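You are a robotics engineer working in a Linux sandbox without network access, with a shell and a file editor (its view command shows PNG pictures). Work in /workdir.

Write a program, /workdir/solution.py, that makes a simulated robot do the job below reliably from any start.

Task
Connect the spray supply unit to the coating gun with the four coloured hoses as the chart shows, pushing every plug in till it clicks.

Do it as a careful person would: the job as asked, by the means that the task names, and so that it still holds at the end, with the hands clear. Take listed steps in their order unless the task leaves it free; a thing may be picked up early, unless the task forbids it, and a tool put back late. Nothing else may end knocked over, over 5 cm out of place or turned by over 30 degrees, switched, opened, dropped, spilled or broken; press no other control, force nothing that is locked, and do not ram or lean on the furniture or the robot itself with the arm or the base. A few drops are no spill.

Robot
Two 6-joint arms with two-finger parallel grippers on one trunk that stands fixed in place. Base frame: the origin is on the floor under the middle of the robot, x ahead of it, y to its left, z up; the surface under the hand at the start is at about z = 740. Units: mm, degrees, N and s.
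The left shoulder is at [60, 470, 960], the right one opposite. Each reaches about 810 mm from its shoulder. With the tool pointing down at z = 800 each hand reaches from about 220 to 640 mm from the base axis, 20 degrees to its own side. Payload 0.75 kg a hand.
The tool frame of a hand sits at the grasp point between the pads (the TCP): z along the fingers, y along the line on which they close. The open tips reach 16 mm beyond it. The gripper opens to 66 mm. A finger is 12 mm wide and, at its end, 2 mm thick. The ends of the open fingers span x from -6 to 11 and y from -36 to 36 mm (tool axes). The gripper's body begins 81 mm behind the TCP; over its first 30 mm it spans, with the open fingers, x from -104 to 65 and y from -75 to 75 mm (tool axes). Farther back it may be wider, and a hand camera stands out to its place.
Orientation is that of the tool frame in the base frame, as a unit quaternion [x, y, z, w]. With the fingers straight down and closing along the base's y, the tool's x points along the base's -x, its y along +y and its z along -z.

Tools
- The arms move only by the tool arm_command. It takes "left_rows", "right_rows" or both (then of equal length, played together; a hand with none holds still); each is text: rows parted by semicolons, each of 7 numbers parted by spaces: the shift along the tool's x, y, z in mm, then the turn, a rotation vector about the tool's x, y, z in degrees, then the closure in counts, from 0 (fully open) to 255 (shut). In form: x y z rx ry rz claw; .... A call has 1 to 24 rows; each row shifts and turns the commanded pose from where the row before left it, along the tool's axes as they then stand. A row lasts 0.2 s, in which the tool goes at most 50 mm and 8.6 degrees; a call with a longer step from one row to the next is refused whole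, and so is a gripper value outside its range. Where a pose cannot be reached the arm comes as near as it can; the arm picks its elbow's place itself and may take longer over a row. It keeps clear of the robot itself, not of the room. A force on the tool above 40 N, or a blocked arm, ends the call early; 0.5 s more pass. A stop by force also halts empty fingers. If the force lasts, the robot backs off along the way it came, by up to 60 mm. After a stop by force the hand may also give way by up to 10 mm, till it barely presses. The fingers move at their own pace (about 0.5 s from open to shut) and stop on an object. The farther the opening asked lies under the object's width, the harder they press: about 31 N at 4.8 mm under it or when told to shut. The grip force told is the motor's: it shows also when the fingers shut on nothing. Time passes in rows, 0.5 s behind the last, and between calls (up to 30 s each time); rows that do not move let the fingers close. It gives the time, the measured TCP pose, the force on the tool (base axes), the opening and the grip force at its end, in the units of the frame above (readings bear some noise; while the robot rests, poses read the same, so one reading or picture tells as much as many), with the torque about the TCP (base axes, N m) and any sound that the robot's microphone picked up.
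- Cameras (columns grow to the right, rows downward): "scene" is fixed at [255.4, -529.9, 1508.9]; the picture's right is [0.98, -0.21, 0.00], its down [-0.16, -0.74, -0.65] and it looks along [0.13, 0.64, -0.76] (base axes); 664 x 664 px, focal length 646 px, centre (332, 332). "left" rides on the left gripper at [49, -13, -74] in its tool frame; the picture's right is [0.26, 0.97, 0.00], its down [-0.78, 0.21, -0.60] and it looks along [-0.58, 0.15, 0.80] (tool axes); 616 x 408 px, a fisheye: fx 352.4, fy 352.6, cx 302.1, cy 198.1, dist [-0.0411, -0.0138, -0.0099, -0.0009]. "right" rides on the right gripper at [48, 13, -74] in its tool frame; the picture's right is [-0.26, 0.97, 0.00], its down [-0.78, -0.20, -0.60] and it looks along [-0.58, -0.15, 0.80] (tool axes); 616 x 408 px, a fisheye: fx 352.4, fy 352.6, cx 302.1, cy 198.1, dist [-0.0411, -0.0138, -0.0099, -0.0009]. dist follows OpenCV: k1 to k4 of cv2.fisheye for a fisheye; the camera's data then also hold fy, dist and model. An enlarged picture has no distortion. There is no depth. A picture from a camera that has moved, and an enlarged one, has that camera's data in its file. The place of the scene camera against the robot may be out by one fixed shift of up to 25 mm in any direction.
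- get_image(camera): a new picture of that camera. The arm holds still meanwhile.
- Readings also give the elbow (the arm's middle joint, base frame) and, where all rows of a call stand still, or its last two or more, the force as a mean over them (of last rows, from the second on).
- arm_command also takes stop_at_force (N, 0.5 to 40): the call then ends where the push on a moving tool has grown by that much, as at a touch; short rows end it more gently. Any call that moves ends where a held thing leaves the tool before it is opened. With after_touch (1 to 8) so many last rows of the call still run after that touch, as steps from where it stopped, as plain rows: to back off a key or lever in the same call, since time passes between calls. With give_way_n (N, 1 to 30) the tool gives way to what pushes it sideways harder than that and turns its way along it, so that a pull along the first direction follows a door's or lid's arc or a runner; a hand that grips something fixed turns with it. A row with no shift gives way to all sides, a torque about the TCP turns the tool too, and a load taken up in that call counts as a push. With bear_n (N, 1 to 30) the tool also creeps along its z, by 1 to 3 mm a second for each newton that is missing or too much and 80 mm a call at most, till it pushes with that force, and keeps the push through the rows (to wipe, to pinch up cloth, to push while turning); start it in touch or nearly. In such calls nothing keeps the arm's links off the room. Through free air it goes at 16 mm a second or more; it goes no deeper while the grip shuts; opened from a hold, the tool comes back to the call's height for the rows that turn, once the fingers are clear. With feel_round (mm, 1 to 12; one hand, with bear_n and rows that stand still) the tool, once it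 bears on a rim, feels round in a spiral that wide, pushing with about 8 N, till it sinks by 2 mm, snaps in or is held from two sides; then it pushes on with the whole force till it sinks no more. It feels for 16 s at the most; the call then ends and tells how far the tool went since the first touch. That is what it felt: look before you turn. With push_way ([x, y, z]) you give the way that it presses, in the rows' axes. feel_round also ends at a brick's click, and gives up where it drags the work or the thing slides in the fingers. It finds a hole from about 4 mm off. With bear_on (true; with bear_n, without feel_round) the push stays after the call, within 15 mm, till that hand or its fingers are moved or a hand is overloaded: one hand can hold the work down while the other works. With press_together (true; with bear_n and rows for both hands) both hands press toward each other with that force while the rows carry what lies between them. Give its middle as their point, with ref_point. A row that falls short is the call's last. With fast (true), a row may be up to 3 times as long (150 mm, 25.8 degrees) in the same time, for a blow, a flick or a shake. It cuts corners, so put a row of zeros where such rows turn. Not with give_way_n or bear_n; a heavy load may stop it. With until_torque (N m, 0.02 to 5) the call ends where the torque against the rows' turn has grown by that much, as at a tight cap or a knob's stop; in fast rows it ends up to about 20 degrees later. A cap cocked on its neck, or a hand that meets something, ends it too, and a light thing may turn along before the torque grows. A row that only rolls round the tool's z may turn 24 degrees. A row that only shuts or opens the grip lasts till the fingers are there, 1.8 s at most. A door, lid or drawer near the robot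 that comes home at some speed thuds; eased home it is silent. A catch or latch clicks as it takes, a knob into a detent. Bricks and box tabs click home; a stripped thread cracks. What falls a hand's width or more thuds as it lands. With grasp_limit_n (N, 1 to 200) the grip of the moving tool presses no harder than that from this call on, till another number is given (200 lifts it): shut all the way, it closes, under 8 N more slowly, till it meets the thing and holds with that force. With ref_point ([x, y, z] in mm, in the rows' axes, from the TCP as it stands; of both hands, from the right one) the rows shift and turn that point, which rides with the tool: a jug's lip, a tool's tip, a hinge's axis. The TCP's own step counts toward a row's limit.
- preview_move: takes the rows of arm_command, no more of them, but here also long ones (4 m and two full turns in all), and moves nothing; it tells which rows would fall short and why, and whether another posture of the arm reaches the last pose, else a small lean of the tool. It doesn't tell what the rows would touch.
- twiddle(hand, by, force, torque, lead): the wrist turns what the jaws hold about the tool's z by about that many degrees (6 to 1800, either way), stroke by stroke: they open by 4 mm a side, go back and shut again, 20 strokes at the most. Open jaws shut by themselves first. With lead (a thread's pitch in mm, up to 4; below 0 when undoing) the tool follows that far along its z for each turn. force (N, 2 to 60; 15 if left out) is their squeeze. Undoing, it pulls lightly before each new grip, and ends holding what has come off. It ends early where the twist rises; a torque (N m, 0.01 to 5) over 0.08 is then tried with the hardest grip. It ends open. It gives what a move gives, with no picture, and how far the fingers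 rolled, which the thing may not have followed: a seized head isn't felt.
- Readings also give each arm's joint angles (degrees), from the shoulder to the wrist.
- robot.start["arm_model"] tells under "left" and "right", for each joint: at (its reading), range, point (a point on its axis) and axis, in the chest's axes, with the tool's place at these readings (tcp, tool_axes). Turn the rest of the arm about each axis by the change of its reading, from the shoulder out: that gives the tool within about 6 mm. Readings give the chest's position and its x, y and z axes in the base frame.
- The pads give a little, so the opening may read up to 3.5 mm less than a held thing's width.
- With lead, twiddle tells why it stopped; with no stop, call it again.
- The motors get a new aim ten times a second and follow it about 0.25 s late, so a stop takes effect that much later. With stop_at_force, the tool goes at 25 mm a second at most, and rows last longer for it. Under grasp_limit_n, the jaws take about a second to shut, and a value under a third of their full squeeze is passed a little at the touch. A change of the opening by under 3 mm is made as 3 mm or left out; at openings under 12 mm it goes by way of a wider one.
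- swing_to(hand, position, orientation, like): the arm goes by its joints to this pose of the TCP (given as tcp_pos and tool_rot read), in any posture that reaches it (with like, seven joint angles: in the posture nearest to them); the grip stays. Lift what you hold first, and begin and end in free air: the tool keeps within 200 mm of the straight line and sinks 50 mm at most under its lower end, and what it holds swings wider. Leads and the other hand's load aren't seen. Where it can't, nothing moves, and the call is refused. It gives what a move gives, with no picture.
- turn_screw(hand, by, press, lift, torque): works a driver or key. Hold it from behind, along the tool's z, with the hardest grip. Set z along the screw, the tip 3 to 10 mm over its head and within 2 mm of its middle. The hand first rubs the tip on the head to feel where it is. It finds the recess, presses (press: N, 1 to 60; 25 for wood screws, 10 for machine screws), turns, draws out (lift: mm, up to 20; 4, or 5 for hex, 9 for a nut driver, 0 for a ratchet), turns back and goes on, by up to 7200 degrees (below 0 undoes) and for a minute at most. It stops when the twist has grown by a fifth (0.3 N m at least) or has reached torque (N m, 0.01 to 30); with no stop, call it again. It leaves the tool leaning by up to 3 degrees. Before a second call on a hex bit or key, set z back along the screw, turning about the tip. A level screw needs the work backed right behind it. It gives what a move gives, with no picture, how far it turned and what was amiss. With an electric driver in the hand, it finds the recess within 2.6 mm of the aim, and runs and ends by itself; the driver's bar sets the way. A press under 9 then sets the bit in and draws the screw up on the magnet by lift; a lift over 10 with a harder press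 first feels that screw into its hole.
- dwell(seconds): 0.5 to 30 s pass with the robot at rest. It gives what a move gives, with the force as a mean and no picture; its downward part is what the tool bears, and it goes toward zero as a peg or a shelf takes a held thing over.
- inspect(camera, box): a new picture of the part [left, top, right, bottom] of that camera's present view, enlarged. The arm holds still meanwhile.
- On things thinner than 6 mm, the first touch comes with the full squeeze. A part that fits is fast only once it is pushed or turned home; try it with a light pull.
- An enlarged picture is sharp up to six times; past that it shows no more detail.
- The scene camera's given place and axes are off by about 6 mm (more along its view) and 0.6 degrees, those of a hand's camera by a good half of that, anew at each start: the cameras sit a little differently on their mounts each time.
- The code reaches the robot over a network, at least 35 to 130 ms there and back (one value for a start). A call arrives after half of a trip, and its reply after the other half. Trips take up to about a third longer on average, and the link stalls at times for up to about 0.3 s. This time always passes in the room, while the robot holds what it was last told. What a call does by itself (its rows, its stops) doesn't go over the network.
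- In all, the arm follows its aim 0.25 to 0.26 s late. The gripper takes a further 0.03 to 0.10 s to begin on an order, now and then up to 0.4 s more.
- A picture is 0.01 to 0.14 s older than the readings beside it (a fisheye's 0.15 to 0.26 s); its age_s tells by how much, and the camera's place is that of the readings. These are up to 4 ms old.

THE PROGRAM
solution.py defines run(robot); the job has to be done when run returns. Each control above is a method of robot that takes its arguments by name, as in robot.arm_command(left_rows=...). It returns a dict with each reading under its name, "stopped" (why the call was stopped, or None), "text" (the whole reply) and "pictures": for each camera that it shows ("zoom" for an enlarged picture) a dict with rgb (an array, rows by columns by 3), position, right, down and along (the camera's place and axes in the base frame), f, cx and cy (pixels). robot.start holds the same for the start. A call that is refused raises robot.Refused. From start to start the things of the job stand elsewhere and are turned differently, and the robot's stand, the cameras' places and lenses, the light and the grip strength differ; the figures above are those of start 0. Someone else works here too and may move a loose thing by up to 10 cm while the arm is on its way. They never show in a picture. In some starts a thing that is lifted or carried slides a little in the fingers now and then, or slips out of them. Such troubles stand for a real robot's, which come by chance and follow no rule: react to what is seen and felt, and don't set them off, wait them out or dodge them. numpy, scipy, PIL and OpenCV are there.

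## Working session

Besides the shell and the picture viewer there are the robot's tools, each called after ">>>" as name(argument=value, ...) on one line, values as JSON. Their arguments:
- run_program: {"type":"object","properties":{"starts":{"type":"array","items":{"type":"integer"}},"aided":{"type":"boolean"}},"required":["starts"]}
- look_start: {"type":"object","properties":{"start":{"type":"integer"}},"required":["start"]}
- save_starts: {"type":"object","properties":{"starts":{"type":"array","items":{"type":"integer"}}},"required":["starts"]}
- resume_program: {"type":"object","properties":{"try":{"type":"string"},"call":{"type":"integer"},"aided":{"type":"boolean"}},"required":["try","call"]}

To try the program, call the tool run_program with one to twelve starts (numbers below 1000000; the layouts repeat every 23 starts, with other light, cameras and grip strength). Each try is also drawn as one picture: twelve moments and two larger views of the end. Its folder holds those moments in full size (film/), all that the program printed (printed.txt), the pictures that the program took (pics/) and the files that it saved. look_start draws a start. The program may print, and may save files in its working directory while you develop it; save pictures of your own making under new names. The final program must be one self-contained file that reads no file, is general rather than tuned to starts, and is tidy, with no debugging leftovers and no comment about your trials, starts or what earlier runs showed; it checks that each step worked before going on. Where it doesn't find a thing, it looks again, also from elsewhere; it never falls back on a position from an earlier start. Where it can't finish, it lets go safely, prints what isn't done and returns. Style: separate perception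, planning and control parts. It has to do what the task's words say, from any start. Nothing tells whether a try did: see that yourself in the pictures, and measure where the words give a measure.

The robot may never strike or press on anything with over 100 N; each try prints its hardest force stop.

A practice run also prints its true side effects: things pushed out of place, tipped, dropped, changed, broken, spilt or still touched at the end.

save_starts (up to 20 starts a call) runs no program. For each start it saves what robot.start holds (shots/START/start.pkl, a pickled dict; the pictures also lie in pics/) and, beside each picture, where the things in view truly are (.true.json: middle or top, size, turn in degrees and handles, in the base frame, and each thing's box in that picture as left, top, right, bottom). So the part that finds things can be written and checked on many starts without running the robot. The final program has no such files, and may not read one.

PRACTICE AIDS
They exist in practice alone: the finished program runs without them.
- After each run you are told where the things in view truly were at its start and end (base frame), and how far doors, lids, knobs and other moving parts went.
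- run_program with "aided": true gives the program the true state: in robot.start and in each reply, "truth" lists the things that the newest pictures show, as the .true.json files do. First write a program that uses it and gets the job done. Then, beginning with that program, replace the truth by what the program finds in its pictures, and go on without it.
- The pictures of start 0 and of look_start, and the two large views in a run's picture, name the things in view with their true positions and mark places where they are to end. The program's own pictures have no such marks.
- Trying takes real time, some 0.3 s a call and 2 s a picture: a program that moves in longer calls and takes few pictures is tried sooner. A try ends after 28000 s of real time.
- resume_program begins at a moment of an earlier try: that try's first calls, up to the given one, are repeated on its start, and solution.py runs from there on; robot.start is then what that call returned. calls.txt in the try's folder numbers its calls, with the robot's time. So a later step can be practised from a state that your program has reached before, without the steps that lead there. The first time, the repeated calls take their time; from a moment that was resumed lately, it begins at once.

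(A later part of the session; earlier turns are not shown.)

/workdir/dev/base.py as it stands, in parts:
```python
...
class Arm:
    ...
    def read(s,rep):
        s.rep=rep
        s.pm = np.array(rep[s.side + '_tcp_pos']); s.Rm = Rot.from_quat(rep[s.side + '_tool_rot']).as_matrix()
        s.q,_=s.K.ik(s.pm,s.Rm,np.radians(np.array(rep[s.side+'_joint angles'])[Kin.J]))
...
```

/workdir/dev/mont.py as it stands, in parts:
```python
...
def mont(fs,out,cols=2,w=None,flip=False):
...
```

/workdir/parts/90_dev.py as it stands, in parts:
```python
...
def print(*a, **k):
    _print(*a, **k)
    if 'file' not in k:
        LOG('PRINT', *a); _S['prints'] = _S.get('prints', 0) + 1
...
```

```bash
cd /workdir && cat parts/30_arm.py parts/90_dev.py parts/92_chartdata.py
```

```text
# ======================================================================================================
# Control
# ======================================================================================================

class Setback(Exception):
    """A step did not work out."""


def pose_in(reply, side):
    return Pose(np.array(reply[f'{side}_tcp_pos'], float), Rotation.from_quat(reply[f'{side}_tool_rot']).as_matrix())


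def camera_in(picture):
    axes = np.transpose([picture['right'], picture['down'], picture['along']])
    return Pose(np.array(picture['position'], float), Rotation.from_matrix(axes).as_matrix())


class Lags:
    """How far each joint trails its command: by a sag, and by friction against the way it last went."""

    def __init__(self):
        self.values = np.array([[0, -0.45, 0.05, 0, 0, 0], [0.22, 1.15, 0.5, 0.22, 0.22, 0.2]]).T
        self.doubts = np.tile(np.diag([0.3, 0.15]) ** 2, (6, 1, 1))

    def expected(self, ways):
        return self.values[:, 0] + ways * self.values[:, 1]

    def learn(self, seen, ways, travel):
        """A Kalman filter for each joint."""
        self.doubts += np.diag([0.02, 0.008]) ** 2 * (1 + travel / 3)
        for k in np.flatnonzero(ways):
            slope = np.array([1, ways[k]])
            gain = self.doubts[k] @ slope / (slope @ self.doubts[k] @ slope + 0.1 ** 2)
            self.values[k] += gain * np.clip(seen[k] - slope @ self.values[k], -1, 1)
            self.doubts[k] -= np.outer(gain, slope @ self.doubts[k])
        self.values[:, 1] = self.values[:, 1].clip(0.05)


class Arm:
    """One arm with its gripper and camera. Poses are the true ones, as far as the bench knows them."""
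    STIFFNESS = np.array([2.8, 2.8, 2.8, 1.5, 2.4, 2.8])  # of the joints, in N m per degree

    def __init__(self, robot, side, bench):
        self.robot, self.side, self.bench = robot, side, bench
        self.lags = Lags()
        self.sounds = []
        self.take_in(robot.start)
        self.command, self.asked_opening = self.read, FULL_OPENING
        self.given_mount = self.mount = self.read.inverse() @ camera_in(robot.start['pictures'][side])

    @property
    def chain(self):
        return self.bench.chains[self.side]

    @property
    def pose(self):
        return self.chain.forward(self.joints)[0]

    def command_for(self, joints):
        return self.chain.given.forward(joints)[0]

    def take_in(self, reply):
        self.read = pose_in(reply, self.side)
        self.joints = self.chain.given.solve(self.read, np.array(reply[f'{self.side}_joint angles'])[Chain.MOVING])[0]
        self.opening = reply[f'{self.side}_opening']
        self.force = np.array(reply[f'{self.side}_force'])
        self.stopped = reply['stopped']
        self.sounds += re.findall(r'heard: (.*)', reply['text'])

    def view_of(self, picture):
        joints = self.chain.given.solve(camera_in(picture) @ self.given_mount.inverse(), self.joints)[0]
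        return View(picture, self.chain.forward(joints)[0], self.mount, self.opening, joints)

    def look(self, points=None):
        """A new picture; with points, an enlarged one of the part that holds them."""
        if points is None:
            return self.view_of(self.robot.get_image(camera=self.side)['pictures'][self.side])
        whole = View(self.robot.start['pictures'][self.side], self.pose, self.mount, self.opening)
        pixels, size = whole.project(points), np.array(whole.rgb.shape[1::-1])
        half = np.clip(np.ptp(pixels, axis=0).max() / 2, 52, size.min() / 2 - 1)
        middle = np.clip((pixels.min(0) + pixels.max(0)) / 2, half, size - half)
        box = [int(value) for value in (*(middle - half), *(middle + half))]
        return self.view_of(self.robot.inspect(camera=self.side, box=box)['pictures']['zoom'])

    def rows(self, start, commands, longest=45.0, widest=8.3):
        claw = round(255 * (1 - self.asked_opening / FULL_OPENING))
        rows = []
        for before, command in zip([start, *commands], commands):
            step = before.inverse() @ command
            count = int(max(np.linalg.norm(step.p) / longest, np.linalg.norm(turn_of(step.R)) / widest)) + 1
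            part = turn_of(step.R) / count
            rows += [' '.join(f'{value:.3f}' for value in (*step.p @ turn(k * part) / count, *part)) + f' {claw}'
                     for k in range(count)]
        return rows

    def send(self, commands):
        """Commands these poses, a row each, and holds the last for one more."""
        rows, self.command = self.rows(self.command, [*commands, commands[-1]]), commands[-1]
        for first in range(0, len(rows), 24):
            self.take_in(self.robot.arm_command(**{f'{self.side}_rows': ';'.join(rows[first:first + 24])}))
            if self.stopped:
                self.command = self.read
                return

    def course(self, stops, stride):
        """The commands that take the hand through these poses: each joint is led by as much as it is going to trail.

        Also returns each joint's last angle, and how far it goes since it last turns back.
        """
        stops, joints = [self.pose, *stops], self.joints
        runs, commands = np.zeros(6), []
        for pose in (pose for a, b in zip(stops, stops[1:]) for pose in self.chain.between(a, b, stride)):
            last, (joints, _) = joints, self.chain.solve(pose, joints)
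            step = joints - last
            runs = np.where(step * runs >= 0, runs + step, np.where(np.abs(step) > 0.04, step, runs))
            commands.append(self.command_for(joints + self.lags.expected(np.sign(runs) * (np.abs(runs) > 0.04))))
        return commands, joints, runs

    def can_go(self, *stops):
        """Whether the robot would let the hand get to the last of these poses."""
        commands = self.course(stops, 60.0)[0]
        rows = self.rows(self.command, commands[::-(len(commands) // 20 + 1)][::-1], 500, 90)
        return not re.search(rf'row {len(rows)}\b', self.robot.preview_move(**{f'{self.side}_rows': ';'.join(rows)})['text'])

    def move(self, *stops, stride=30.0):
        before = self.joints
        commands, joints, runs = self.course(stops, stride)
        self.send(commands)
        if self.stopped:
            raise Setback(f'the {self.side} arm was stopped: {self.stopped}')
        ways = np.sign(runs) * (np.abs(runs) > 0.04)
        seen = self.chain.given.solve(self.command, joints)[0] - self.joints
        if np.abs(seen - self.lags.expected(ways)).max() > 2.5:
            self.relax()
            if np.linalg.norm(self.pose.p - stops[-1].p) > 25:
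                raise Setback(f'the {self.side} arm did not get to its place')
            return
        moved, direct = self.joints - before, np.abs(joints - before - runs) < 0.01
        went = np.where(direct & (np.abs(moved) > 0.06), np.sign(moved), ways * (direct | (np.abs(runs) > 0.5)))
        self.lags.learn(seen, went, np.abs(moved).sum())

    def reach(self, pose, within, point=np.zeros(3)):
        """Goes slowly to the pose, and corrects till the point (in the tool frame) is that near its place."""
        for _ in range(4):
            self.move(pose, stride=10.0)
            miss = np.linalg.norm(self.pose.place(point) - pose.place(point))
            if miss < within:
                return
        if miss > within + 3:
            raise Setback(f'the {self.side} arm did not get to its place')

    def push(self, pose, point, force):
        """Aims at the pose, pushes the point (in the tool frame) ahead with the force for a moment, and eases off."""
        joints = self.chain.solve(pose, self.joints)[0]
        slopes = self.chain.forward(joints)[1]
        ways = np.clip(3000 * np.linalg.pinv(slopes)[:, 0], -1, 1) * np.sign(force)
        levers = slopes[0] + np.cross(slopes[3:].T, pose.R @ point)[:, 0] / Chain.HAND_LENGTH
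        pressing = self.command_for(joints + self.lags.expected(ways) + levers / 1000 * force / self.STIFFNESS)
        self.send([pressing] * 4 + [self.command_for(joints + self.lags.expected(0))])

    def travel(self, goal, boxes):
        self.move(*route(self.chain, self.pose, goal, max(self.opening, self.asked_opening), boxes))

    def grip(self, opening):
        self.asked_opening = opening
        self.send([self.command] * 2)

    def relax(self):
        """Takes the push off the joints."""
        self.send([self.command_for(self.joints + self.lags.expected(0))])

    def heard(self, sound):
        return any(sound in each for each in self.sounds)


# ---- development hooks
import pickle, time, traceback, os
np.set_printoptions(suppress=True, precision=1, linewidth=200)
_log = open('log.txt', 'w', buffering=1)
_S = dict(n=0, truth=None, t=0, calls=0)
def LOG(*a): print('%5.1f #%d' % (_S['t'], _S['calls']), *a, file=_log)
def _dots(im, uv, col=(255, 0, 255), r=1.2):
    for u in np.reshape(uv, (-1, 2)):
        if np.abs(u).max() < 5000: cv2.circle(im, (int(round(u[0] * 16)), int(round(u[1] * 16))), int(r * 16), col, -1, cv2.LINE_AA, 4)
    return im
def _im(v):
    if '_dbg' not in v.picture:
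        v.picture['_dbg'] = v.rgb[..., ::-1].copy()
    return v.picture['_dbg']
def _save(v): cv2.imwrite('v%03d.jpg' % v.picture.get('_n', 0), _im(v)[::-1, ::-1])
def _tr(v, colour, p):
    t = v.picture.get('_truth')
    if isinstance(t, dict): t = t.get('things', t)
    c = [o for o in t or [] if o['name'] == colour + ' hose plug']
    if not c: return ''
    o = min(c, key=lambda o: np.linalg.norm(np.array(o['centre']) - p))
    return 'TRUE %s yaw %s tilt %s ERR %s' % (o['centre'], o['yaw'] + 90, o['tilt'], p - o['centre'])
def _wrap(owner, name, after=None, before=None):
    get = owner.__getitem__ if isinstance(owner, dict) else lambda n: getattr(owner, n)
    f = get(name)
    def g(*a, **k):
        if before: before(*a, **k)
        r = f(*a, **k)
        if after: after(r, *a, **k)
        return r
    if isinstance(owner, dict): owner[name] = g
    else: setattr(owner, name, g)
def _plug(r, v, colour, prior, *a):
    p, su, ma = r; loc = v.hand.inverse() @ p
    LOG('  fit_plug v%d' % v.picture.get('_n', 0), colour, p.p, 'head %.1f tilt %.1f' % (p.heading, np.degrees(np.arcsin(p.R[2, 0]))), 'moved', p.p - prior.p, 'inhand', loc.p, 'pitch %.1f sup %.2f match %.2f' % (np.degrees(np.arcsin(loc.R[2, 0])), su, ma), _tr(v, colour, p.p))
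    _dots(_im(v), v.project(p.place(plug_outline(v, p)[:, :3]))); _save(v)
def _plugs(r, v, colour, *a):
    for p, m in r:
        LOG('  found v%d' % v.picture.get('_n', 0), colour, p.p, 'head %.0f match %.2f' % (p.heading, m), _tr(v, colour, p.p))
        _dots(_im(v), v.project(p.place(np.array([[x, 0, 0.] for x in (0, 10, 20, 25, 30)]))), (0, 255, 255))
    _save(v)
def _ring(r, v, guess, radius, spread, *a):
    if spread[0] == 6: LOG('  fit_ring v%d' % v.picture.get('_n', 0), r[0], 'guess', guess, 'sup %.2f' % r[1])
    v.picture['_sup'] = max(v.picture.get('_sup', 0), r[1]); _S['sup'] = v.picture['_sup']
    if spread[0] < 6 and r[1] < v.picture['_sup']: return
    _dots(_im(v), v.project(arc(r[0], radius, Y_AXIS, Z_AXIS, np.arange(0, 360, 15))[:, :3]), (255, 0, 0)); _save(v)
def _rings(r, v, *a):
    _dots(_im(v), v.project(r), (0, 255, 0), 2); _save(v)
def _clut(r, v, *a):
    _dots(_im(v), v.project(r), (0, 128, 255), .6); _save(v)
_G = globals()
_wrap(_G, 'fit_plug', _plug); _wrap(_G, 'find_plugs', _plugs); _wrap(_G, 'fit_ring', _ring); _wrap(_G, 'find_rings', _rings); _wrap(_G, 'clutter', _clut)
_wrap(_G, 'socket_row', lambda r, v, u: LOG('  row', u, np.reshape(r, (-1, 3))[:, :2].ravel()))
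_wrap(_G, 'measure_mount', lambda r, v: LOG('  mount', r.p))
_wrap(_G, 'find_in_socket', _plugs); _wrap(_G, 'plan_spot', lambda r, *a: LOG('  spot', r and (r.p, r.heading)))
_wrap(Bench, 'add_rings', lambda r, b, *a: LOG('  bench', b.middles, a[0], a[3], 'off', b.chains[a[0]].given.rest - b.chains[a[0]].rest, (b.chains[a[0]].given.tool.inverse() @ b.chains[a[0]].tool).p))
def _mv(r, arm, *stops, **k):
    g = stops[-1]
    LOG(' ', arm.side[0], 'move', g.p, arm.chain.angles(g), 'err', arm.pose.p - g.p, turn_of(arm.pose.R @ g.R.T), 'F', arm.force, 'open', arm.opening)
_wrap(Arm, 'move', _mv)
def _push(r, arm, g, pt, f):
    q = arm.chain.solve(g, arm.joints)[0]; h = _S.get('home') or g
    LOG(' ', arm.side[0], 'push', f, 'off', arm.pose.p - h.p, turn_of(arm.pose.R @ h.R.T), 'dq', np.round(10 * (arm.joints - q)), 'F', arm.force, arm.sounds, arm.stopped or '')
_wrap(Arm, 'push', _push)
_wrap(Arm, 'can_go', lambda r, arm, *s: r or LOG('  CANNOT GO', arm.side, s[-1].p, arm.chain.angles(s[-1]), _S['text'][:230]))
_raw = open('raw.txt', 'w', buffering=1)
def _take(r, arm, reply):
    if not hasattr(arm, 'command'): return
    c = arm.chain.given.solve(arm.command, arm.joints)[0]; sl = arm.chain.forward(arm.joints)[1]
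    arm.tau = sl.T @ np.r_[arm.force / 1000, np.array(reply[arm.side + '_moment']) / Chain.HAND_LENGTH]
    arm.dq = c - arm.joints
    _raw.write(' '.join([str(_S['calls']), '01'[arm.side == 'right'], '01'[bool(arm.stopped)]] + ['%.3f' % x for x in (*arm.joints, *arm.dq, *arm.tau, *arm.force)]) + '\n')
_wrap(Arm, 'take_in', _take)
_wrap(Arm, 'grip', lambda r, arm, o: LOG(' ', arm.side[0], 'grip', o, arm.opening))
_wrap(Arm, 'relax', lambda r, arm: LOG(' ', arm.side[0], 'relax', arm.pose.p, arm.force))
def _look(v, arm, *a):
    pickle.dump(({k: x for k, x in v.picture.items() if k not in ('_dbg', 'rgb')}, v.hand.p, v.hand.R, v.mount.p, v.mount.R, v.opening, arm.side, {k: m for k, m in arm.bench.middles.items()}), open('v%03d.pkl' % v.picture['_n'], 'wb'))
    cv2.imwrite('r%03d.png' % v.picture['_n'], v.rgb[..., ::-1]); _save(v)
_wrap(Arm, 'look', _look)
_wrap(Job, 'plan', lambda r, j, l, o: LOG('  plan', r.side, r.grasp, 'cost %.1f' % r.cost, r.plugs_in, len(o)))
_wrap(Job, 'connect', before=lambda j, l: LOG('CONNECT', l, l.tries))
_wrap(Job, 'push_home', before=lambda j, arm, grip, socket, roll: _S.update(home=plugging_pose(grip, socket, roll)) or LOG('  PUSH socket', socket, 'sup %.2f' % _S.get('sup', 0), 'vs bench', socket - min((l.socket for l in j.links), key=lambda s: np.linalg.norm(s - socket)), 'roll %.0f' % roll, 'grip', grip.p, arm.chain.angles(grip)))
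_print = print
class _Cut(BaseException): pass
def print(*a, **k):
    _print(*a, **k)
    if 'file' not in k:
        LOG('PRINT', *a); _S['prints'] = _S.get('prints', 0) + 1
def _enc(o):
    if isinstance(o, _Robot): return ('@robot',)
    if isinstance(o, Bench) and _S.get('inb'): return ('@bench',)
    if isinstance(o, View): return None
    if isinstance(o, Chain): return ('@chain', o.side, o.rest, o.tool.p, o.tool.R)
    if type(o).__name__ in _G and type(o) is _G[type(o).__name__] and type(o).__module__ == Pose.__module__:
        return ('@obj', type(o).__name__, {k: _enc(v) for k, v in o.__dict__.items() if k not in ('sightings', 'other')})
    if isinstance(o, dict): return {k: _enc(v) for k, v in o.items()}
    if isinstance(o, list): return [_enc(v) for v in o]
    return o
def _dec(o, robot):
    if isinstance(o, tuple) and o and isinstance(o[0], str):
        if o[0] == '@robot': return robot
        if o[0] == '@chain':
            c = Chain(robot.start, o[1]).corrected(np.zeros(12)); c.rest = o[2]; c.tool = Pose(o[3], o[4]); return c
        if o[0] == '@obj':
            x = object.__new__(_G[o[1]]); x.__dict__.update({k: _dec(v, robot) for k, v in o[2].items()}); return x
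    if isinstance(o, dict): return {k: _dec(v, robot) for k, v in o.items()}
    if isinstance(o, list): return [_dec(v, robot) for v in o]
    return o
def _dump(name):
    def f(job, *a):
        pickle.dump((name, _enc(job), _enc(list(a)), dict(_S, truth=None, home=None)), open('s%03d.pkl' % _S['calls'], 'wb'))
    return f
for _n in ('connect', 'push_home'): _wrap(Job, _n, before=_dump(_n))
def _load(robot, folder, call):
    name, job, args, S = pickle.load(open(f'/workdir/runs/{folder}/s{call:03d}.pkl', 'rb'))
    robot.start = pickle.load(open(f'/workdir/runs/{folder}/start.pkl', 'rb'))
    _S.update(calls=S['calls'], t=S['t'])
    job = _dec(job, robot); args = _dec(args, robot); job.bench.sightings = []
    for arm in job.arms.values(): arm.bench = job.bench
    for a, b in zip(job.links[::2], job.links[1::2]): a.other, b.other = b, a
    return job, [job.arms[a.side] if isinstance(a, Arm) else next(l for l in job.links if str(l) == str(a)) if isinstance(a, Link) else a for a in args]
class _Robot:
    def __init__(s, r): s._r = r; s.start = r.start; s.Refused = r.Refused
    def __getattr__(s, name):
        def f(**k):
            if _S.get('prints', 0) >= MAXPRINT or time.time() - _S['t0'] > MAXTIME: raise _Cut()
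            t = time.time()
            r = getattr(s._r, name)(**k); _S['calls'] += 1; _S['t'] = r.get('t', _S['t'])
            _T[name] = _T.get(name, np.zeros(2)) + [1, time.time() - t]
            for p in (r.get('pictures') or {}).values():
                p['_n'] = _S['calls']; p['_truth'] = r.get('truth')
            _S['text'] = r['text']; h = re.findall(r'heard: .*', r['text'])
            if h or r.get('stopped'): LOG('   ', h, r.get('stopped'))
            return r
        return f
_run = run; _T = {}
MAXPRINT, MAXTIME = 5, 1500
def run(robot):
    _S['t0'] = time.time(); robot = _Robot(robot)
    try:
        if 'experiment' in _G: experiment(robot)
        else: _run(robot)
    except _Cut: _print('CUT')
    except Exception: _print(traceback.format_exc())
    if 'arm_model' in robot.start: pickle.dump({k: v for k, v in robot.start.items()}, open('start.pkl', 'wb'))
    _print('real %.0f s from %s, sim %.0f s, %d calls' % (time.time() - _S['t0'], time.strftime('%H:%M:%S', time.gmtime(_S['t0'])), _S['t'], _S['calls']), _T)
def _chart(r, job, side, unit):
    arm = job.arms[side]
    mid = job.bench.socket(unit, 1.5)
    v = job.look_at(side, mid + [0, 0, 15], 230, inward(arm.chain, 25))
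    if v is not None:
        arm.look(mid + grid([0], [-100, 100], [0, 40])); LOG('FACE', unit, _S['calls'])
    t = np.array([mid[0] + 210, mid[1] - 40, 880])
    v = job.look_at(side, t, 400, [(-yaw * arm.chain.outward, p) for p in (0, 6, 12, 18, 24, 30) for yaw in (0, 15, 30, 45)])
    if v is not None:
        arm.look(t + grid([0], [-170, 170], [-100, 100])); LOG('CHART', side, _S['calls'], arm.pose.p, arm.chain.angles(arm.pose))
_wrap(Job, 'find_unit', _chart)
```

```bash
cd /workdir && cat parts/40_job.py
```

```text
class Job:
    MOST_TRIES = 7
    PUSHES = ((17, (0, 0)), (20, (0, 0)), (20, (2, 0)), (20, (0, 2)), (20, (0, -2)), (20, (-2, 0)), (24, (0, 0)))  # N, lean

    def __init__(self, robot):
        self.robot = robot
        self.bench = Bench(robot.start)
        self.arms = {side: Arm(robot, side, self.bench) for side in ('left', 'right')}
        self.parked = set()
        self.links = []

    # ----- The room that the arms share

    def boxes(self):
        return self.bench.boxes() + [plug_box(link.socket) for link in self.links if link.done]

    def park(self, arm):
        if arm.side not in self.parked:
            arm.travel(Pose(np.array([270, 500 * arm.chain.outward, 990.0]), tool_axes(0, 0)), self.boxes())
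            self.parked.add(arm.side)

    def use(self, side):
        """The arm on this side, with the other one out of its way."""
        self.park(self.arms['left' if side == 'right' else 'right'])
        self.parked.discard(side)
        return self.arms[side]

    def look_at(self, side, target, distance, ways):
        """A picture of the target, from the first of these ways that the arm reaches; or None."""
        hand = viewpoint(self.arms[side].chain, self.arms[side].mount, target, distance, ways, self.boxes())
        if hand is None:
            return None
        arm = self.use(side)
        arm.asked_opening = FULL_OPENING
        arm.travel(hand, self.boxes())
        return arm.look()

    def overlook(self, target, distance, pitch):
        """A picture of the target from the front, by the handier arm if it can take one; or None."""
        sides = sorted(self.arms, key=lambda side: (np.linalg.norm(self.arms[side].chain.shoulder - target)
                                                    + 120 * (side in self.parked)))
        views = (self.look_at(side, target, distance, inward(self.arms[side].chain, pitch)) for side in sides)
        return next(filter(None, views), None)

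    # ----- Finding things

    def find_unit(self, side, unit):
        """Finds the unit's sockets from above and from the front, which also shows how the hand truly lies."""
        arm = self.arms[side]
        views = [arm.view_of(self.robot.start['pictures'][side])]
        arm.mount = measure_mount(views)
        row = socket_row(arm.view_of(views[0].picture), unit)
        first = np.array([480, 230 if unit == 'supply' else 0, SOCKET_Z])
        targets = [first + shift * Y_AXIS for shift in (0, 110, -110, 220, -220, 55, -55, 165, -165, 0)]
        for target in targets:
            view = self.look_at(side, row.mean(0) if len(row) else target, 340, inward(arm.chain, 0))
            if view is not None:
                views.append(view)
                arm.mount = measure_mount(views)
                view = arm.view_of(view.picture)
            seen, row = len(row), [] if view is None else socket_row(view, unit)
            if len(row) == 4:
                self.bench.add_rings(side, view, unit, range(4), sharpened(view, row, unit))
                return self.calibrate(side, unit)
            if len(row) < seen:
                row = []
        raise Setback(f'the sockets of the {unit} unit were not found')

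    def calibrate(self, side, unit):
        """Sights the unit's sockets from several ways, which shows how the arm's joints truly stand."""
        for distance, pitch, yaws in ((215, 25, (0, 15, 30)), (240, 10, (60, 45, 30)), (240, 10, (-55, -40, -25, -10))):
            view = self.look_at(side, self.bench.socket(unit, 1.5), distance, inward(self.arms[side].chain, pitch, yaws))
            if view is not None:
                indices, rings = known_rings(view, self.bench.socket(unit, np.arange(4)))
                if len(rings) > 1:
                    self.bench.add_rings(side, view, unit, indices, sharpened(view, rings, unit))

    def note_plugs(self, view, links):
        """Gives each plug in the view to the open link of its colour that expects one nearest to it."""
        face = min(x for x, _ in self.bench.middles.values())
        for colour in {link.colour for link in links}:
            ends = [link for link in self.links if link.colour == colour and not link.done]
            found = find_plugs(view, colour, self.boxes(), lambda places: np.abs(places[:, 0] - face + 120) < 190)
            found += [each for end in ends if end.tries for each in find_in_socket(view, colour, end.socket, self.boxes())]
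            for plug, _ in sorted(found, key=lambda each: each[1]):
                link = min(ends, key=lambda end: np.linalg.norm(end.place - plug.p))
                if link in links:
                    link.plug = plug
        for link in links:
            link.place = link.place if link.plug is None else link.plug.p

    def survey(self, links):
        """Looks over the table till the plugs of these links are found, the likeliest places first."""
        (face, left), (_, right) = self.bench.middles['supply'], self.bench.middles['gun']
        for pitch, start in ((-18, 235), (0, 300)):
            targets = [np.array([face - 110, y, TABLE]) for y in np.arange(left + start, right - 430, -130)]
            while targets and (missing := [link for link in links if link.plug is None]):
                target = targets.pop(np.argmin([min(abs(link.place[1] - y) for link in missing) for _, y, _ in targets]))
                view = self.overlook(target, 330, pitch)
                if view is not None:
                    self.note_plugs(view, missing)

    # ----- Taking a plug

    def plan(self, link, obstacles):
        """How to take the link's plug: to plug it in, or else to lay it where that is easier."""
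        boxes, plans = self.boxes(), []
        for arm in self.arms.values():
            plans += plugging_plans(arm.chain, link.plug, obstacles, link.socket, boxes)
            plans += shifting_plans(arm.chain, link.plug, obstacles, boxes)
        variety = np.random.default_rng(link.tries).uniform(0, 2 * (link.tries - link.shifts - 1), len(plans))
        costs = {plan: plan.cost + extra + 2 * (plan.side in self.parked) + (0 if plan.plugs_in else 9 + 6 * link.shifts)
                 for plan, extra in zip(plans, variety)}
        while costs:
            plan = min(costs, key=lambda each: costs[each] + link.handicaps[each.side])
            del costs[plan]
            arm, above = self.arms[plan.side], backed(plan.hand, 70)
            if arm.chain.reaches(plan.hand) and arm.chain.reaches(above):
                if plan.side in self.parked or arm.can_go(above, backed(plan.hand, -4)):
                    return plan
                link.handicaps[plan.side] += 1.5
        raise Setback('there is no way to take the plug')

    def examine(self, link, plan):
        """Measures the link's plug from above, with the hand that is to take it. Returns the picture."""
        view = self.look_at(plan.side, link.plug.p, 195, downward(self.arms[plan.side].chain.angles(plan.hand)[0]))
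        if view is None:
            link.handicaps[plan.side] += 10
            raise Setback('the plug cannot be seen from close by')
        link.plug = None
        self.note_plugs(view, [link])
        if link.plug is None:
            raise Setback('the plug is no longer where it was seen')
        self.measure(self.arms[plan.side].look(round_plug(link.plug, 20)), link, [3, 3, 1.5, 6, 5])
        return view

    def measure(self, view, link, spread):
        """Sharpens what is known of the plug's pose, if its outline is clear."""
        plug, support, match = fit_plug(view, link.colour, link.plug, spread, self.bench.boxes())
        if support > 0.45 and match > 0.3:
            link.plug, link.place = plug, plug.p
        elif best_match(view, link.colour, link.plug, [1.5, 1.5, 1, 2, 2, 0.1])[1] < 0.35:
            link.plug = None
            raise Setback('the plug is not where it was expected')

    def pick(self, arm, link, grasp):
        """Takes the plug and lifts it. Returns the hand's pose in the plug's frame."""
        def hand():
            return lying(link.plug.p, link.plug.heading) @ grasp.hand

        arm.asked_opening = grasp.opening
        arm.move(*route(arm.chain, arm.pose, backed(hand(), 70), grasp.opening + 10, self.boxes()), backed(hand(), 36))
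        self.measure(arm.look(round_plug(link.plug, 20)), link, [3, 3, 2.5, 2.5, 3])
        arm.reach(backed(hand(), 18), 2.0)
        arm.reach(backed(hand(), grasp.rise), 2.2)
        if grasp.rise > 0.8:
            arm.grip(grasp.width + 1)
            arm.move(hand())
        grip = replace(grasp, skew=0, pitch=grasp.pitch - link.plug.tilt, roll=0).hand
        stuck, link.plug = link.in_socket, None
        arm.grip(0)
        self.check_hold(arm, grasp.on_hose)
        if stuck:
            self.pull_out(arm, grip)
        else:
            arm.move(backed(arm.pose, 55))
        self.check_hold(arm, grasp.on_hose)
        return grip

    @staticmethod
    def check_hold(arm, on_hose=False):
        low, high = (2.5, 9) if on_hose else (12, 19.5)
        if not low < arm.opening < high:
            raise Setback(f'the fingers are {arm.opening:.0f} mm apart, so they do not hold the plug')

    def held(self, view, link, grip):
        """The hand's pose in the frame of the plug that it holds, as the view shows it."""
        plug, support, match = fit_plug(view, link.colour, view.hand @ grip.inverse(), [4, 0.7, 3, 3, 8])
        if support < 0.4:
            raise Setback('the plug has moved too far in the fingers')
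        axis = plug.R[:, 0]
        side = unit_vector(np.cross(axis, view.hand.R[:, 2]))
        return Pose(plug.p, np.c_[axis, side, np.cross(axis, side)]).inverse() @ view.hand

    def put_down(self, arm, link, spot, grasp):
        hand = backed(spot @ grasp.upright, 4)
        arm.travel(backed(hand, 30), self.boxes())
        arm.reach(hand, 3.0)
        link.place = spot.p
        self.let_go(arm, grasp.opening)

    def let_go(self, arm, opening):
        arm.grip(opening)
        arm.move(backed(arm.pose, 70))

    # ----- Plugging in

    def sight(self, arm, link, socket, grip, within):
        """A picture of the held plug before its socket, the hold on the plug, and a test for what the plug hides."""
        self.check_hold(arm)
        around = socket + grid([0], [-1, 1], [-1, 1]) * (within + 13)
        view = arm.look(np.vstack([around, round_plug(arm.pose @ grip.inverse(), 5)]))
        grip = self.held(view, link, grip)
        return view, grip, behind_plug(view, view.hand @ grip.inverse())

    def find_socket(self, arm, link, grip, roll):
        """Carries the plug to its socket. Returns the socket's place and the hold on the plug, as one picture shows them."""
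        expected = link.socket
        for aside in (5, -7, 17):
            arm.travel(plugging_pose(grip, expected - aside * Y_AXIS * arm.chain.outward, roll, 45), self.boxes())
            view, grip, hidden = self.sight(arm, link, expected, grip, 16)
            for guess in find_rings(view, expected, (26, 26), hidden):
                socket, support = fit_ring(view, guess, RING_RADIUS[link.unit], [6, 6, 6], hidden)
                if support > 0.3 and np.abs(guess - expected).max() <= 16:
                    return socket, grip
        raise Setback('the socket was not seen')

    def choose_roll(self, arm, link, grip):
        roll, cost = best_roll(arm.chain, grip, link.socket, self.boxes())
        if cost > 26:
            raise Setback('the plug lies badly in the fingers')
        return roll

    def plug_in(self, arm, link, grip):
        grip = self.held(arm.look(round_plug(arm.pose @ grip.inverse(), 8)), link, grip)
        roll = self.choose_roll(arm, link, grip)
        socket, grip = self.find_socket(arm, link, grip, roll)
        for _ in range(3):
            arm.move(plugging_pose(grip, socket, roll, 28), stride=10.0)
            view, grip, hidden = self.sight(arm, link, socket, grip, 6)
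            self.choose_roll(arm, link, grip)
            ring, support = max((fit_ring(view, socket + shift, RING_RADIUS[link.unit], [3, 6, 6], hidden)
                                 for shift in grid([0], [0, -2, 2], [0, -2, 2])), key=lambda fit: fit[1])
            socket = ring if support > 0.35 else socket
            if self.push_home(arm, grip, socket, roll):
                link.done, link.place, link.other.plug = True, link.socket, None
                return self.let_go(arm, 26)
            self.check_hold(arm)
            self.pull_out(arm, grip)
        raise Setback('the plug did not click in')

    def push_home(self, arm, grip, socket, roll):
        """Sets the plug's tip into the socket and pushes, wiggling it if need be. Returns whether it clicked."""
        plug = grip.local(np.zeros(3))

        def short():
            return socket[0] - SEAT - arm.pose.place(plug)[0]

        arm.move(plugging_pose(grip, socket, roll, 15), stride=5.0)
        arm.move(plugging_pose(grip, socket, roll, 6.5), stride=3.0)
        arm.sounds.clear()
        if short() > 10:
            arm.push(plugging_pose(grip, socket, roll, 5), plug, 6)
        for force, lean in self.PUSHES:
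            if arm.heard('snap') or not -1 < short() < 10:
                break
            arm.push(plugging_pose(grip, socket, roll, 2, lean), plug, force)
        return arm.heard('snap')

    @staticmethod
    def pull_out(arm, grip):
        """Draws the held plug straight out of the socket."""
        out = arm.pose.shifted(-20 * X_AXIS)
        for force in (2, 10, 18, 26):
            arm.push(out, grip.local(np.zeros(3)), -force)
            if arm.pose.p[0] < out.p[0] + 10:
                return
        raise Setback('the plug sticks in the socket')

    # ----- The whole job

    def prepare(self, link):
        """Finds the link's plug, and settles on a plan with the hand that has looked at it last. Returns both."""
        if link.plug is None:
            self.survey([link])
        if link.plug is None:
            raise Setback('the plug was not found')
        plan = self.plan(link, np.zeros((0, 3)))
        for _ in range(3):
            side, view = plan.side, self.examine(link, plan)
            plan = self.plan(link, clutter(view, link.colour, link.plug, self.boxes()))
            if plan.side == side:
                return plan, view
        raise Setback('neither hand can take the plug')

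    def connect(self, link):
        plan, view = self.prepare(link)
        arm = self.arms[plan.side]
        if not plan.plugs_in:
            link.shifts += 1
            table = np.array([link.socket[0] - 110, link.place[1], TABLE])
            view = self.look_at(plan.side, table, 330, inward(arm.chain, -18)) or view
        spot = plan_spot(self.bench.chains.values(), arm.chain, link, plan.grasp, view, self.boxes())
        if spot is None and not plan.plugs_in:
            link.handicaps[plan.side] += 3
            raise Setback('there is no better place for the plug')
        spot = spot or lying([*link.place[:2], TABLE + HEX_RADIUS], link.plug.heading)
        try:
            grip = self.pick(arm, link, plan.grasp)
            if plan.plugs_in:
                self.plug_in(arm, link, grip)
            else:
                self.put_down(arm, link, spot, plan.grasp)
                link.plug = spot
        except Setback:
            self.recover(arm, link, spot, plan.grasp)
            raise

    def recover(self, arm, link, spot, grasp):
        """Lays down what the hand holds, and takes the hand up."""
        if arm.asked_opening == 0 and arm.opening > 2 and arm.pose.p[2] > TABLE + 35:
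            with suppress(Setback):
                arm.move(arm.pose.shifted(-np.clip(arm.pose.p[0] - link.socket[0] + 50, 0, 40) * X_AXIS))
                return self.put_down(arm, link, spot, grasp)
        if not link.done:
            link.place = np.array([*arm.pose.p[:2], TABLE])
        self.let_go(arm, grasp.opening)

    def lay_out(self, wiring):
        """Makes the links for a wiring, which gives for each colour the index of its socket on each unit."""
        for colour, indices in wiring.items():
            ends = [Link(colour, unit, index, self.bench.socket(unit, index), self.bench.socket(unit, 1.5) + [-110, aside, -50])
                    for unit, index, aside in zip(('supply', 'gun'), indices, (105, -150))]
            ends[0].other, ends[1].other = ends[::-1]
            self.links += ends

    def connect_all(self):
        while links := [link for link in self.links if not link.done and link.tries < self.MOST_TRIES]:
            link = min(links, key=lambda each: lateness(each, self.links))
            link.tries += 1
            try:
                self.connect(link)
            except Setback as setback:
                print(f'{link}: {setback}')

    def work(self):
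        self.find_unit('left', 'supply')
        self.find_unit('right', 'gun')
        self.lay_out({'blue': (0, 2), 'yellow': (1, 0), 'red': (2, 3), 'white': (3, 1)})
        for unit in ('gun', 'supply'):
            self.survey([link for link in self.links if link.unit == unit])
        self.connect_all()


def run(robot):
    job = Job(robot)
    try:
        job.work()
    except Setback as setback:
        print(f'Given up: {setback}')
    for arm in job.arms.values():
        job.park(arm)
    for link in job.links:
        if not link.done:
            print(f'Not done: {link}')
```

```bash
cd /workdir && cat dev/h.py dev/lay.py dev/mont.py dev/mk.sh dev/lg.sh; grep -H -E "FACE|CHART" runs/023_*/log.txt | cut -c1-140
```

```text
"""dev helpers: load the parts as one namespace"""
import sys,glob,pickle,json,time
sys.path.insert(0,'/workdir/dev')
for _f in sorted(glob.glob('/workdir/parts/[0-8]*.py')): exec(compile(open(_f).read(),_f,'exec'),globals())
from mont import mont
np.set_printoptions(suppress=True,precision=2,linewidth=220)
def rpose(rep,side): return Pose(np.array(rep[side+'_tcp_pos'],float),Rotation.from_quat(rep[side+'_tool_rot']).as_matrix())
def campose(d): return Pose(np.array(d['position'],float),Rotation.from_matrix(np.array([d['right'],d['down'],d['along']]).T).as_matrix())
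def start(s): return pickle.load(open(f'/workdir/shots/{s}/start.pkl','rb'))
def sview(st,side):
    h=rpose(st,side); d=st['pictures'][side]; return View(d,h,h.inverse()@campose(d),st[side+'_opening'])
def dots(im,uv,col=(255,0,255),r=1.3):
    for u in np.reshape(uv,(-1,2)):
        if np.abs(u).max()<5000: cv2.circle(im,(int(round(u[0]*16)),int(round(u[1]*16))),int(r*16),col,-1,cv2.LINE_AA,4)
    return im
def bgr(v): return v.rgb[...,::-1].copy()
def rview(run,n):
    d,hp,hR,mp,mR,op,side,mid=pickle.load(open(f'/workdir/runs/{run}/v{n:03d}.pkl','rb'))
    d['rgb']=cv2.imread(f'/workdir/runs/{run}/r{n:03d}.png')[...,::-1].copy()
    v=View(d,Pose(hp,hR),Pose(mp,mR),op); v.side=side; v.bench=Bench(start(0)); v.bench.middles=mid; return v
from h import *
LAY={0:(506,350),1:(506,250),2:(456,300),3:(506,350),4:(506,400),5:(456,400),6:(456,350),7:(456,300),8:(506,300),9:(456,300),10:(506,450),11:(556,350),12:(556,350),13:(506,350),14:(456,400),15:(506,250),16:(456,400),17:(506,250),18:(506,300),19:(456,300),20:(456,250),21:(506,300),22:(506,350)}
WIRE={'blue':(0,2),'yellow':(1,0),'red':(2,3),'white':(3,1)}
def truebench(s):
    X,Y=LAY[s%23]; b=Bench(start(s%23)); b.middles={'supply':np.array([X+.5,Y-104.5]),'gun':np.array([X+.5,Y-350.])}; return b
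def trueplugs(s):
    th={}
    for f in glob.glob(f'/workdir/shots/{s}/pics/*.true.json'):
        for o in json.load(open(f))['things']:
            if 'plug' in o['name']: th[(o['name'].split()[0],tuple(o['centre']))]=o
    out=[]
    for (c,p),o in th.items():
        h=(o['yaw']+90+90)%180-90   # -90..90
        h=h if (np.sin(np.radians(h))>0)==(p[1]>100) else h+180
        out.append((c,lying(p,(h+180)%360-180)))
    return out
if __name__=='__main__':
  for s in range(23):
    st=start(s); b=truebench(s); ch={k:Chain(st,k) for k in ('left','right')}; row=[]
    for c,p in sorted(trueplugs(s),key=lambda t:(t[1].p[1]<100,t[0])):
        u='supply' if p.p[1]>100 else 'gun'; so=b.socket(u,WIRE[c][u=='gun'])
        pl=[plan_plugging(k,p,np.zeros((0,3)),so,b.boxes()) for k in ch.values()]; pl=min([x for x in pl if x],key=lambda x:x.cost,default=None)
        f=lambda x:'%s(%d,%d,%d,%d)%.0f'%(x.side[0].upper(),x.grasp.skew,x.grasp.pitch,x.grasp.roll,x.grasp.along,x.cost) if x else 'NONE'
        t=c[0]+':'+f(pl)
        if pl is None or pl.cost>10:
            q=[plan_shifting(k,p,np.zeros((0,3)),b.boxes()) for k in ch.values()]; t+='>'+f(min([x for x in q if x],key=lambda x:x.cost,default=None))
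        row.append(t)
    print(s,' '.join(row))
import sys,cv2,numpy as np
def mont(fs,out,cols=2,w=None,flip=False):
    ims=[]
    for f in fs:
        im=cv2.imread(f) if isinstance(f,str) else f
        if flip: im=np.ascontiguousarray(im[::-1,::-1])
        if w: im=cv2.resize(im,(w,int(im.shape[0]*w/im.shape[1])),interpolation=cv2.INTER_AREA if w<im.shape[1] else cv2.INTER_CUBIC)
        if isinstance(f,str): cv2.putText(im,f.split('/')[-1][:-4],(5,15),0,.5,(0,255,255),1)
        ims.append(im)
    W=max(i.shape[1] for i in ims); rows=[]
    for k in range(0,len(ims),cols):
        g=ims[k:k+cols]; H=max(i.shape[0] for i in g); r=np.zeros((H,W*cols,3),np.uint8)
        for j,i in enumerate(g): r[:i.shape[0],j*W:j*W+i.shape[1]]=i
        rows.append(r)
    cv2.imwrite(out,np.vstack(rows))
if __name__=='__main__':
    a=sys.argv[1:]
    mont(a[4:],a[0],int(a[1]),int(a[2]) or None,a[3]=='1')
#!/bin/bash
cd /workdir
if [ "$1" = final ]; then cat parts/[0-8]*.py > solution.py; else cat parts/[0-9]*.py > solution.py; fi
python3 -m py_compile solution.py && wc -l solution.py
#!/bin/bash
# lg.sh run from to : compact log
awk -v a=$2 -v b=$3 '{n=substr($2,2)+0} n>=a && n<=b' /workdir/runs/$1/log.txt | sed -E 's/^ *[0-9.]+ //; s/ +/ /g; s/\[ /[/g; s/ \]/]/g; s/\. / /g; s/\.\]/]/g; s/ \(the readings are.*//; s/Grasp\(skew=([^,]*), pitch=([^,]*), roll=([^,]*), along=([^,]*), opening=([^)]*)\)/G(\1,\2,\3,\4,\5)/; s/the force on the tool passed its limit/force/' | cut -c1-${W:-190}
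runs/023_start0/log.txt: 22.9 #12 FACE supply 12
runs/023_start0/log.txt: 25.7 #15 CHART left 15 [ 474.   218.2 1085.4] [-14.3  11.9   0.3]
runs/023_start0/log.txt: 50.3 #27 FACE gun 27
runs/023_start0/log.txt: 53.4 #30 CHART right 30 [ 471.4 -131.4 1053.5] [29.7 17.4  0.5]
runs/023_start11/log.txt: 23.2 #12 FACE supply 12
runs/023_start11/log.txt: 26.2 #15 CHART left 15 [ 550.   278.5 1080.1] [-30.3  12.1  -0.7]
runs/023_start11/log.txt: 48.4 #25 FACE gun 25
runs/023_start11/log.txt: 51.3 #28 CHART right 28 [ 489.1  -67.6 1033.5] [14.7 23.9  0. ]
runs/023_start12/log.txt: 23.2 #12 FACE supply 12
runs/023_start12/log.txt: 26.2 #15 CHART left 15 [ 544.   280.2 1078.7] [-29.6  12.2  -0.5]
runs/023_start12/log.txt: 46.8 #25 FACE gun 25
runs/023_start12/log.txt: 49.8 #28 CHART right 28 [ 513.1 -139.8 1032.6] [29.8 24.1  0.1]
runs/023_start13/log.txt: 23.6 #12 FACE supply 12
runs/023_start13/log.txt: 26.7 #15 CHART left 15 [ 482.8  217.9 1081.7] [-14.9  11.8   0.1]
runs/023_start13/log.txt: 52.1 #27 FACE gun 27
runs/023_start13/log.txt: 55.4 #30 CHART right 30 [ 477.  -123.2 1063.4] [29.8 17.8  0.5]
runs/023_start17/log.txt: 20.4 #12 FACE supply 12
runs/023_start17/log.txt: 23.4 #15 CHART left 15 [ 495.9  179.4 1082.9] [-29.7  11.9  -0.4]
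runs/023_start17/log.txt: 46.9 #27 FACE gun 27
runs/023_start17/log.txt: 50.1 #30 CHART right 30 [ 496.6 -210.1 1084.1] [29.9 12.2 -0.1]
runs/023_start19/log.txt: 23.0 #12 FACE supply 12
runs/023_start19/log.txt: 26.3 #15 CHART left 15 [ 460.8  220.2 1111.6] [-30.2   5.8  -0.3]
runs/023_start19/log.txt: 50.1 #27 FACE gun 27
runs/023_start19/log.txt: 53.4 #30 CHART right 30 [ 458.5 -157.3 1085.2] [30.  11.9  0.5]
runs/023_start22/log.txt: 22.8 #12 FACE supply 12
runs/023_start22/log.txt: 25.8 #15 CHART left 15 [ 483.8  221.  1079.1] [-14.9  11.8  -0.2]
runs/023_start22/log.txt: 51.1 #27 FACE gun 27
runs/023_start22/log.txt: 54.4 #30 CHART right 30 [ 478.6 -122.7 1056.7] [29.9 17.9  0.7]
runs/023_start3/log.txt: 23.1 #12 FACE supply 12
runs/023_start3/log.txt: 26.2 #15 CHART left 15 [ 478.   214.3 1078.3] [-14.7  11.8   0.2]
runs/023_start3/log.txt: 51.3 #27 FACE gun 27
runs/023_start3/log.txt: 54.5 #30 CHART right 30 [ 467.5 -128.  1065.4] [30.1 18.6  0.3]
runs/023_start4/log.txt: 24.0 #12 FACE supply 12
runs/023_start4/log.txt: 27.5 #15 CHART left 15 [ 508.6  320.7 1111.8] [-29.8   6.1  -0.4]
runs/023_start4/log.txt: 49.3 #25 FACE gun 25
runs/023_start4/log.txt: 53.3 #28 CHART right 28 [ 508.3 -129.6 1055.8] [44.7 18.2  0.5]
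runs/023_start7/log.txt: 22.4 #12 FACE supply 12
runs/023_start7/log.txt: 25.4 #15 CHART left 15 [ 470.8  220.6 1108.8] [-30.3   5.7  -0.3]
runs/023_start7/log.txt: 49.8 #27 FACE gun 27
runs/023_start7/log.txt: 53.1 #30 CHART right 30 [ 450.2 -163.8 1082. ] [30.  12.2  0.4]
runs/023_start8/log.txt: 22.5 #12 FACE supply 12
runs/023_start8/log.txt: 25.6 #15 CHART left 15 [ 510.3  225.9 1078.8] [-30.1  12.1  -0.3]
runs/023_start8/log.txt: 50.0 #27 FACE gun 27
runs/023_start8/log.txt: 53.5 #30 CHART right 30 [ 520.5 -224.  1081.8] [44.6 12.2  0.5]
runs/023_start9/log.txt: 22.9 #12 FACE supply 12
runs/023_start9/log.txt: 26.0 #15 CHART left 15 [ 475.6  218.  1102.9] [-30.2   6.   -0.4]
runs/023_start9/log.txt: 51.7 #27 FACE gun 27
runs/023_start9/log.txt: 55.1 #30 CHART right 30 [ 437.5 -162.8 1087.3] [30.2 12.1  0.5]
```

```bash
cd /workdir/dev && python3 - <<'E'
from mont import mont
import glob,re
fs=[]
for s in (0,4,11,17):
    r=f'../runs/023_start{s}'
    L=open(r+'/log.txt').read()
    for n in re.findall(r'CHART \w+ (\d+)',L):
        fs.append(f'{r}/r{int(n)-1:03d}.png')
mont(fs,'../tmp/a.jpg',2,None,True)
fs=[]
for s in (0,4,11,17):
    r=f'../runs/023_start{s}'
    L=open(r+'/log.txt').read()
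    for n in re.findall(r'CHART \w+ (\d+)',L):
        fs.append(f'{r}/r{int(n):03d}.png')
mont(fs,'../tmp/b.jpg',4,480,True)
import cv2; print(cv2.imread(fs[0]).shape)
E
```

```text
(616, 616, 3)
```

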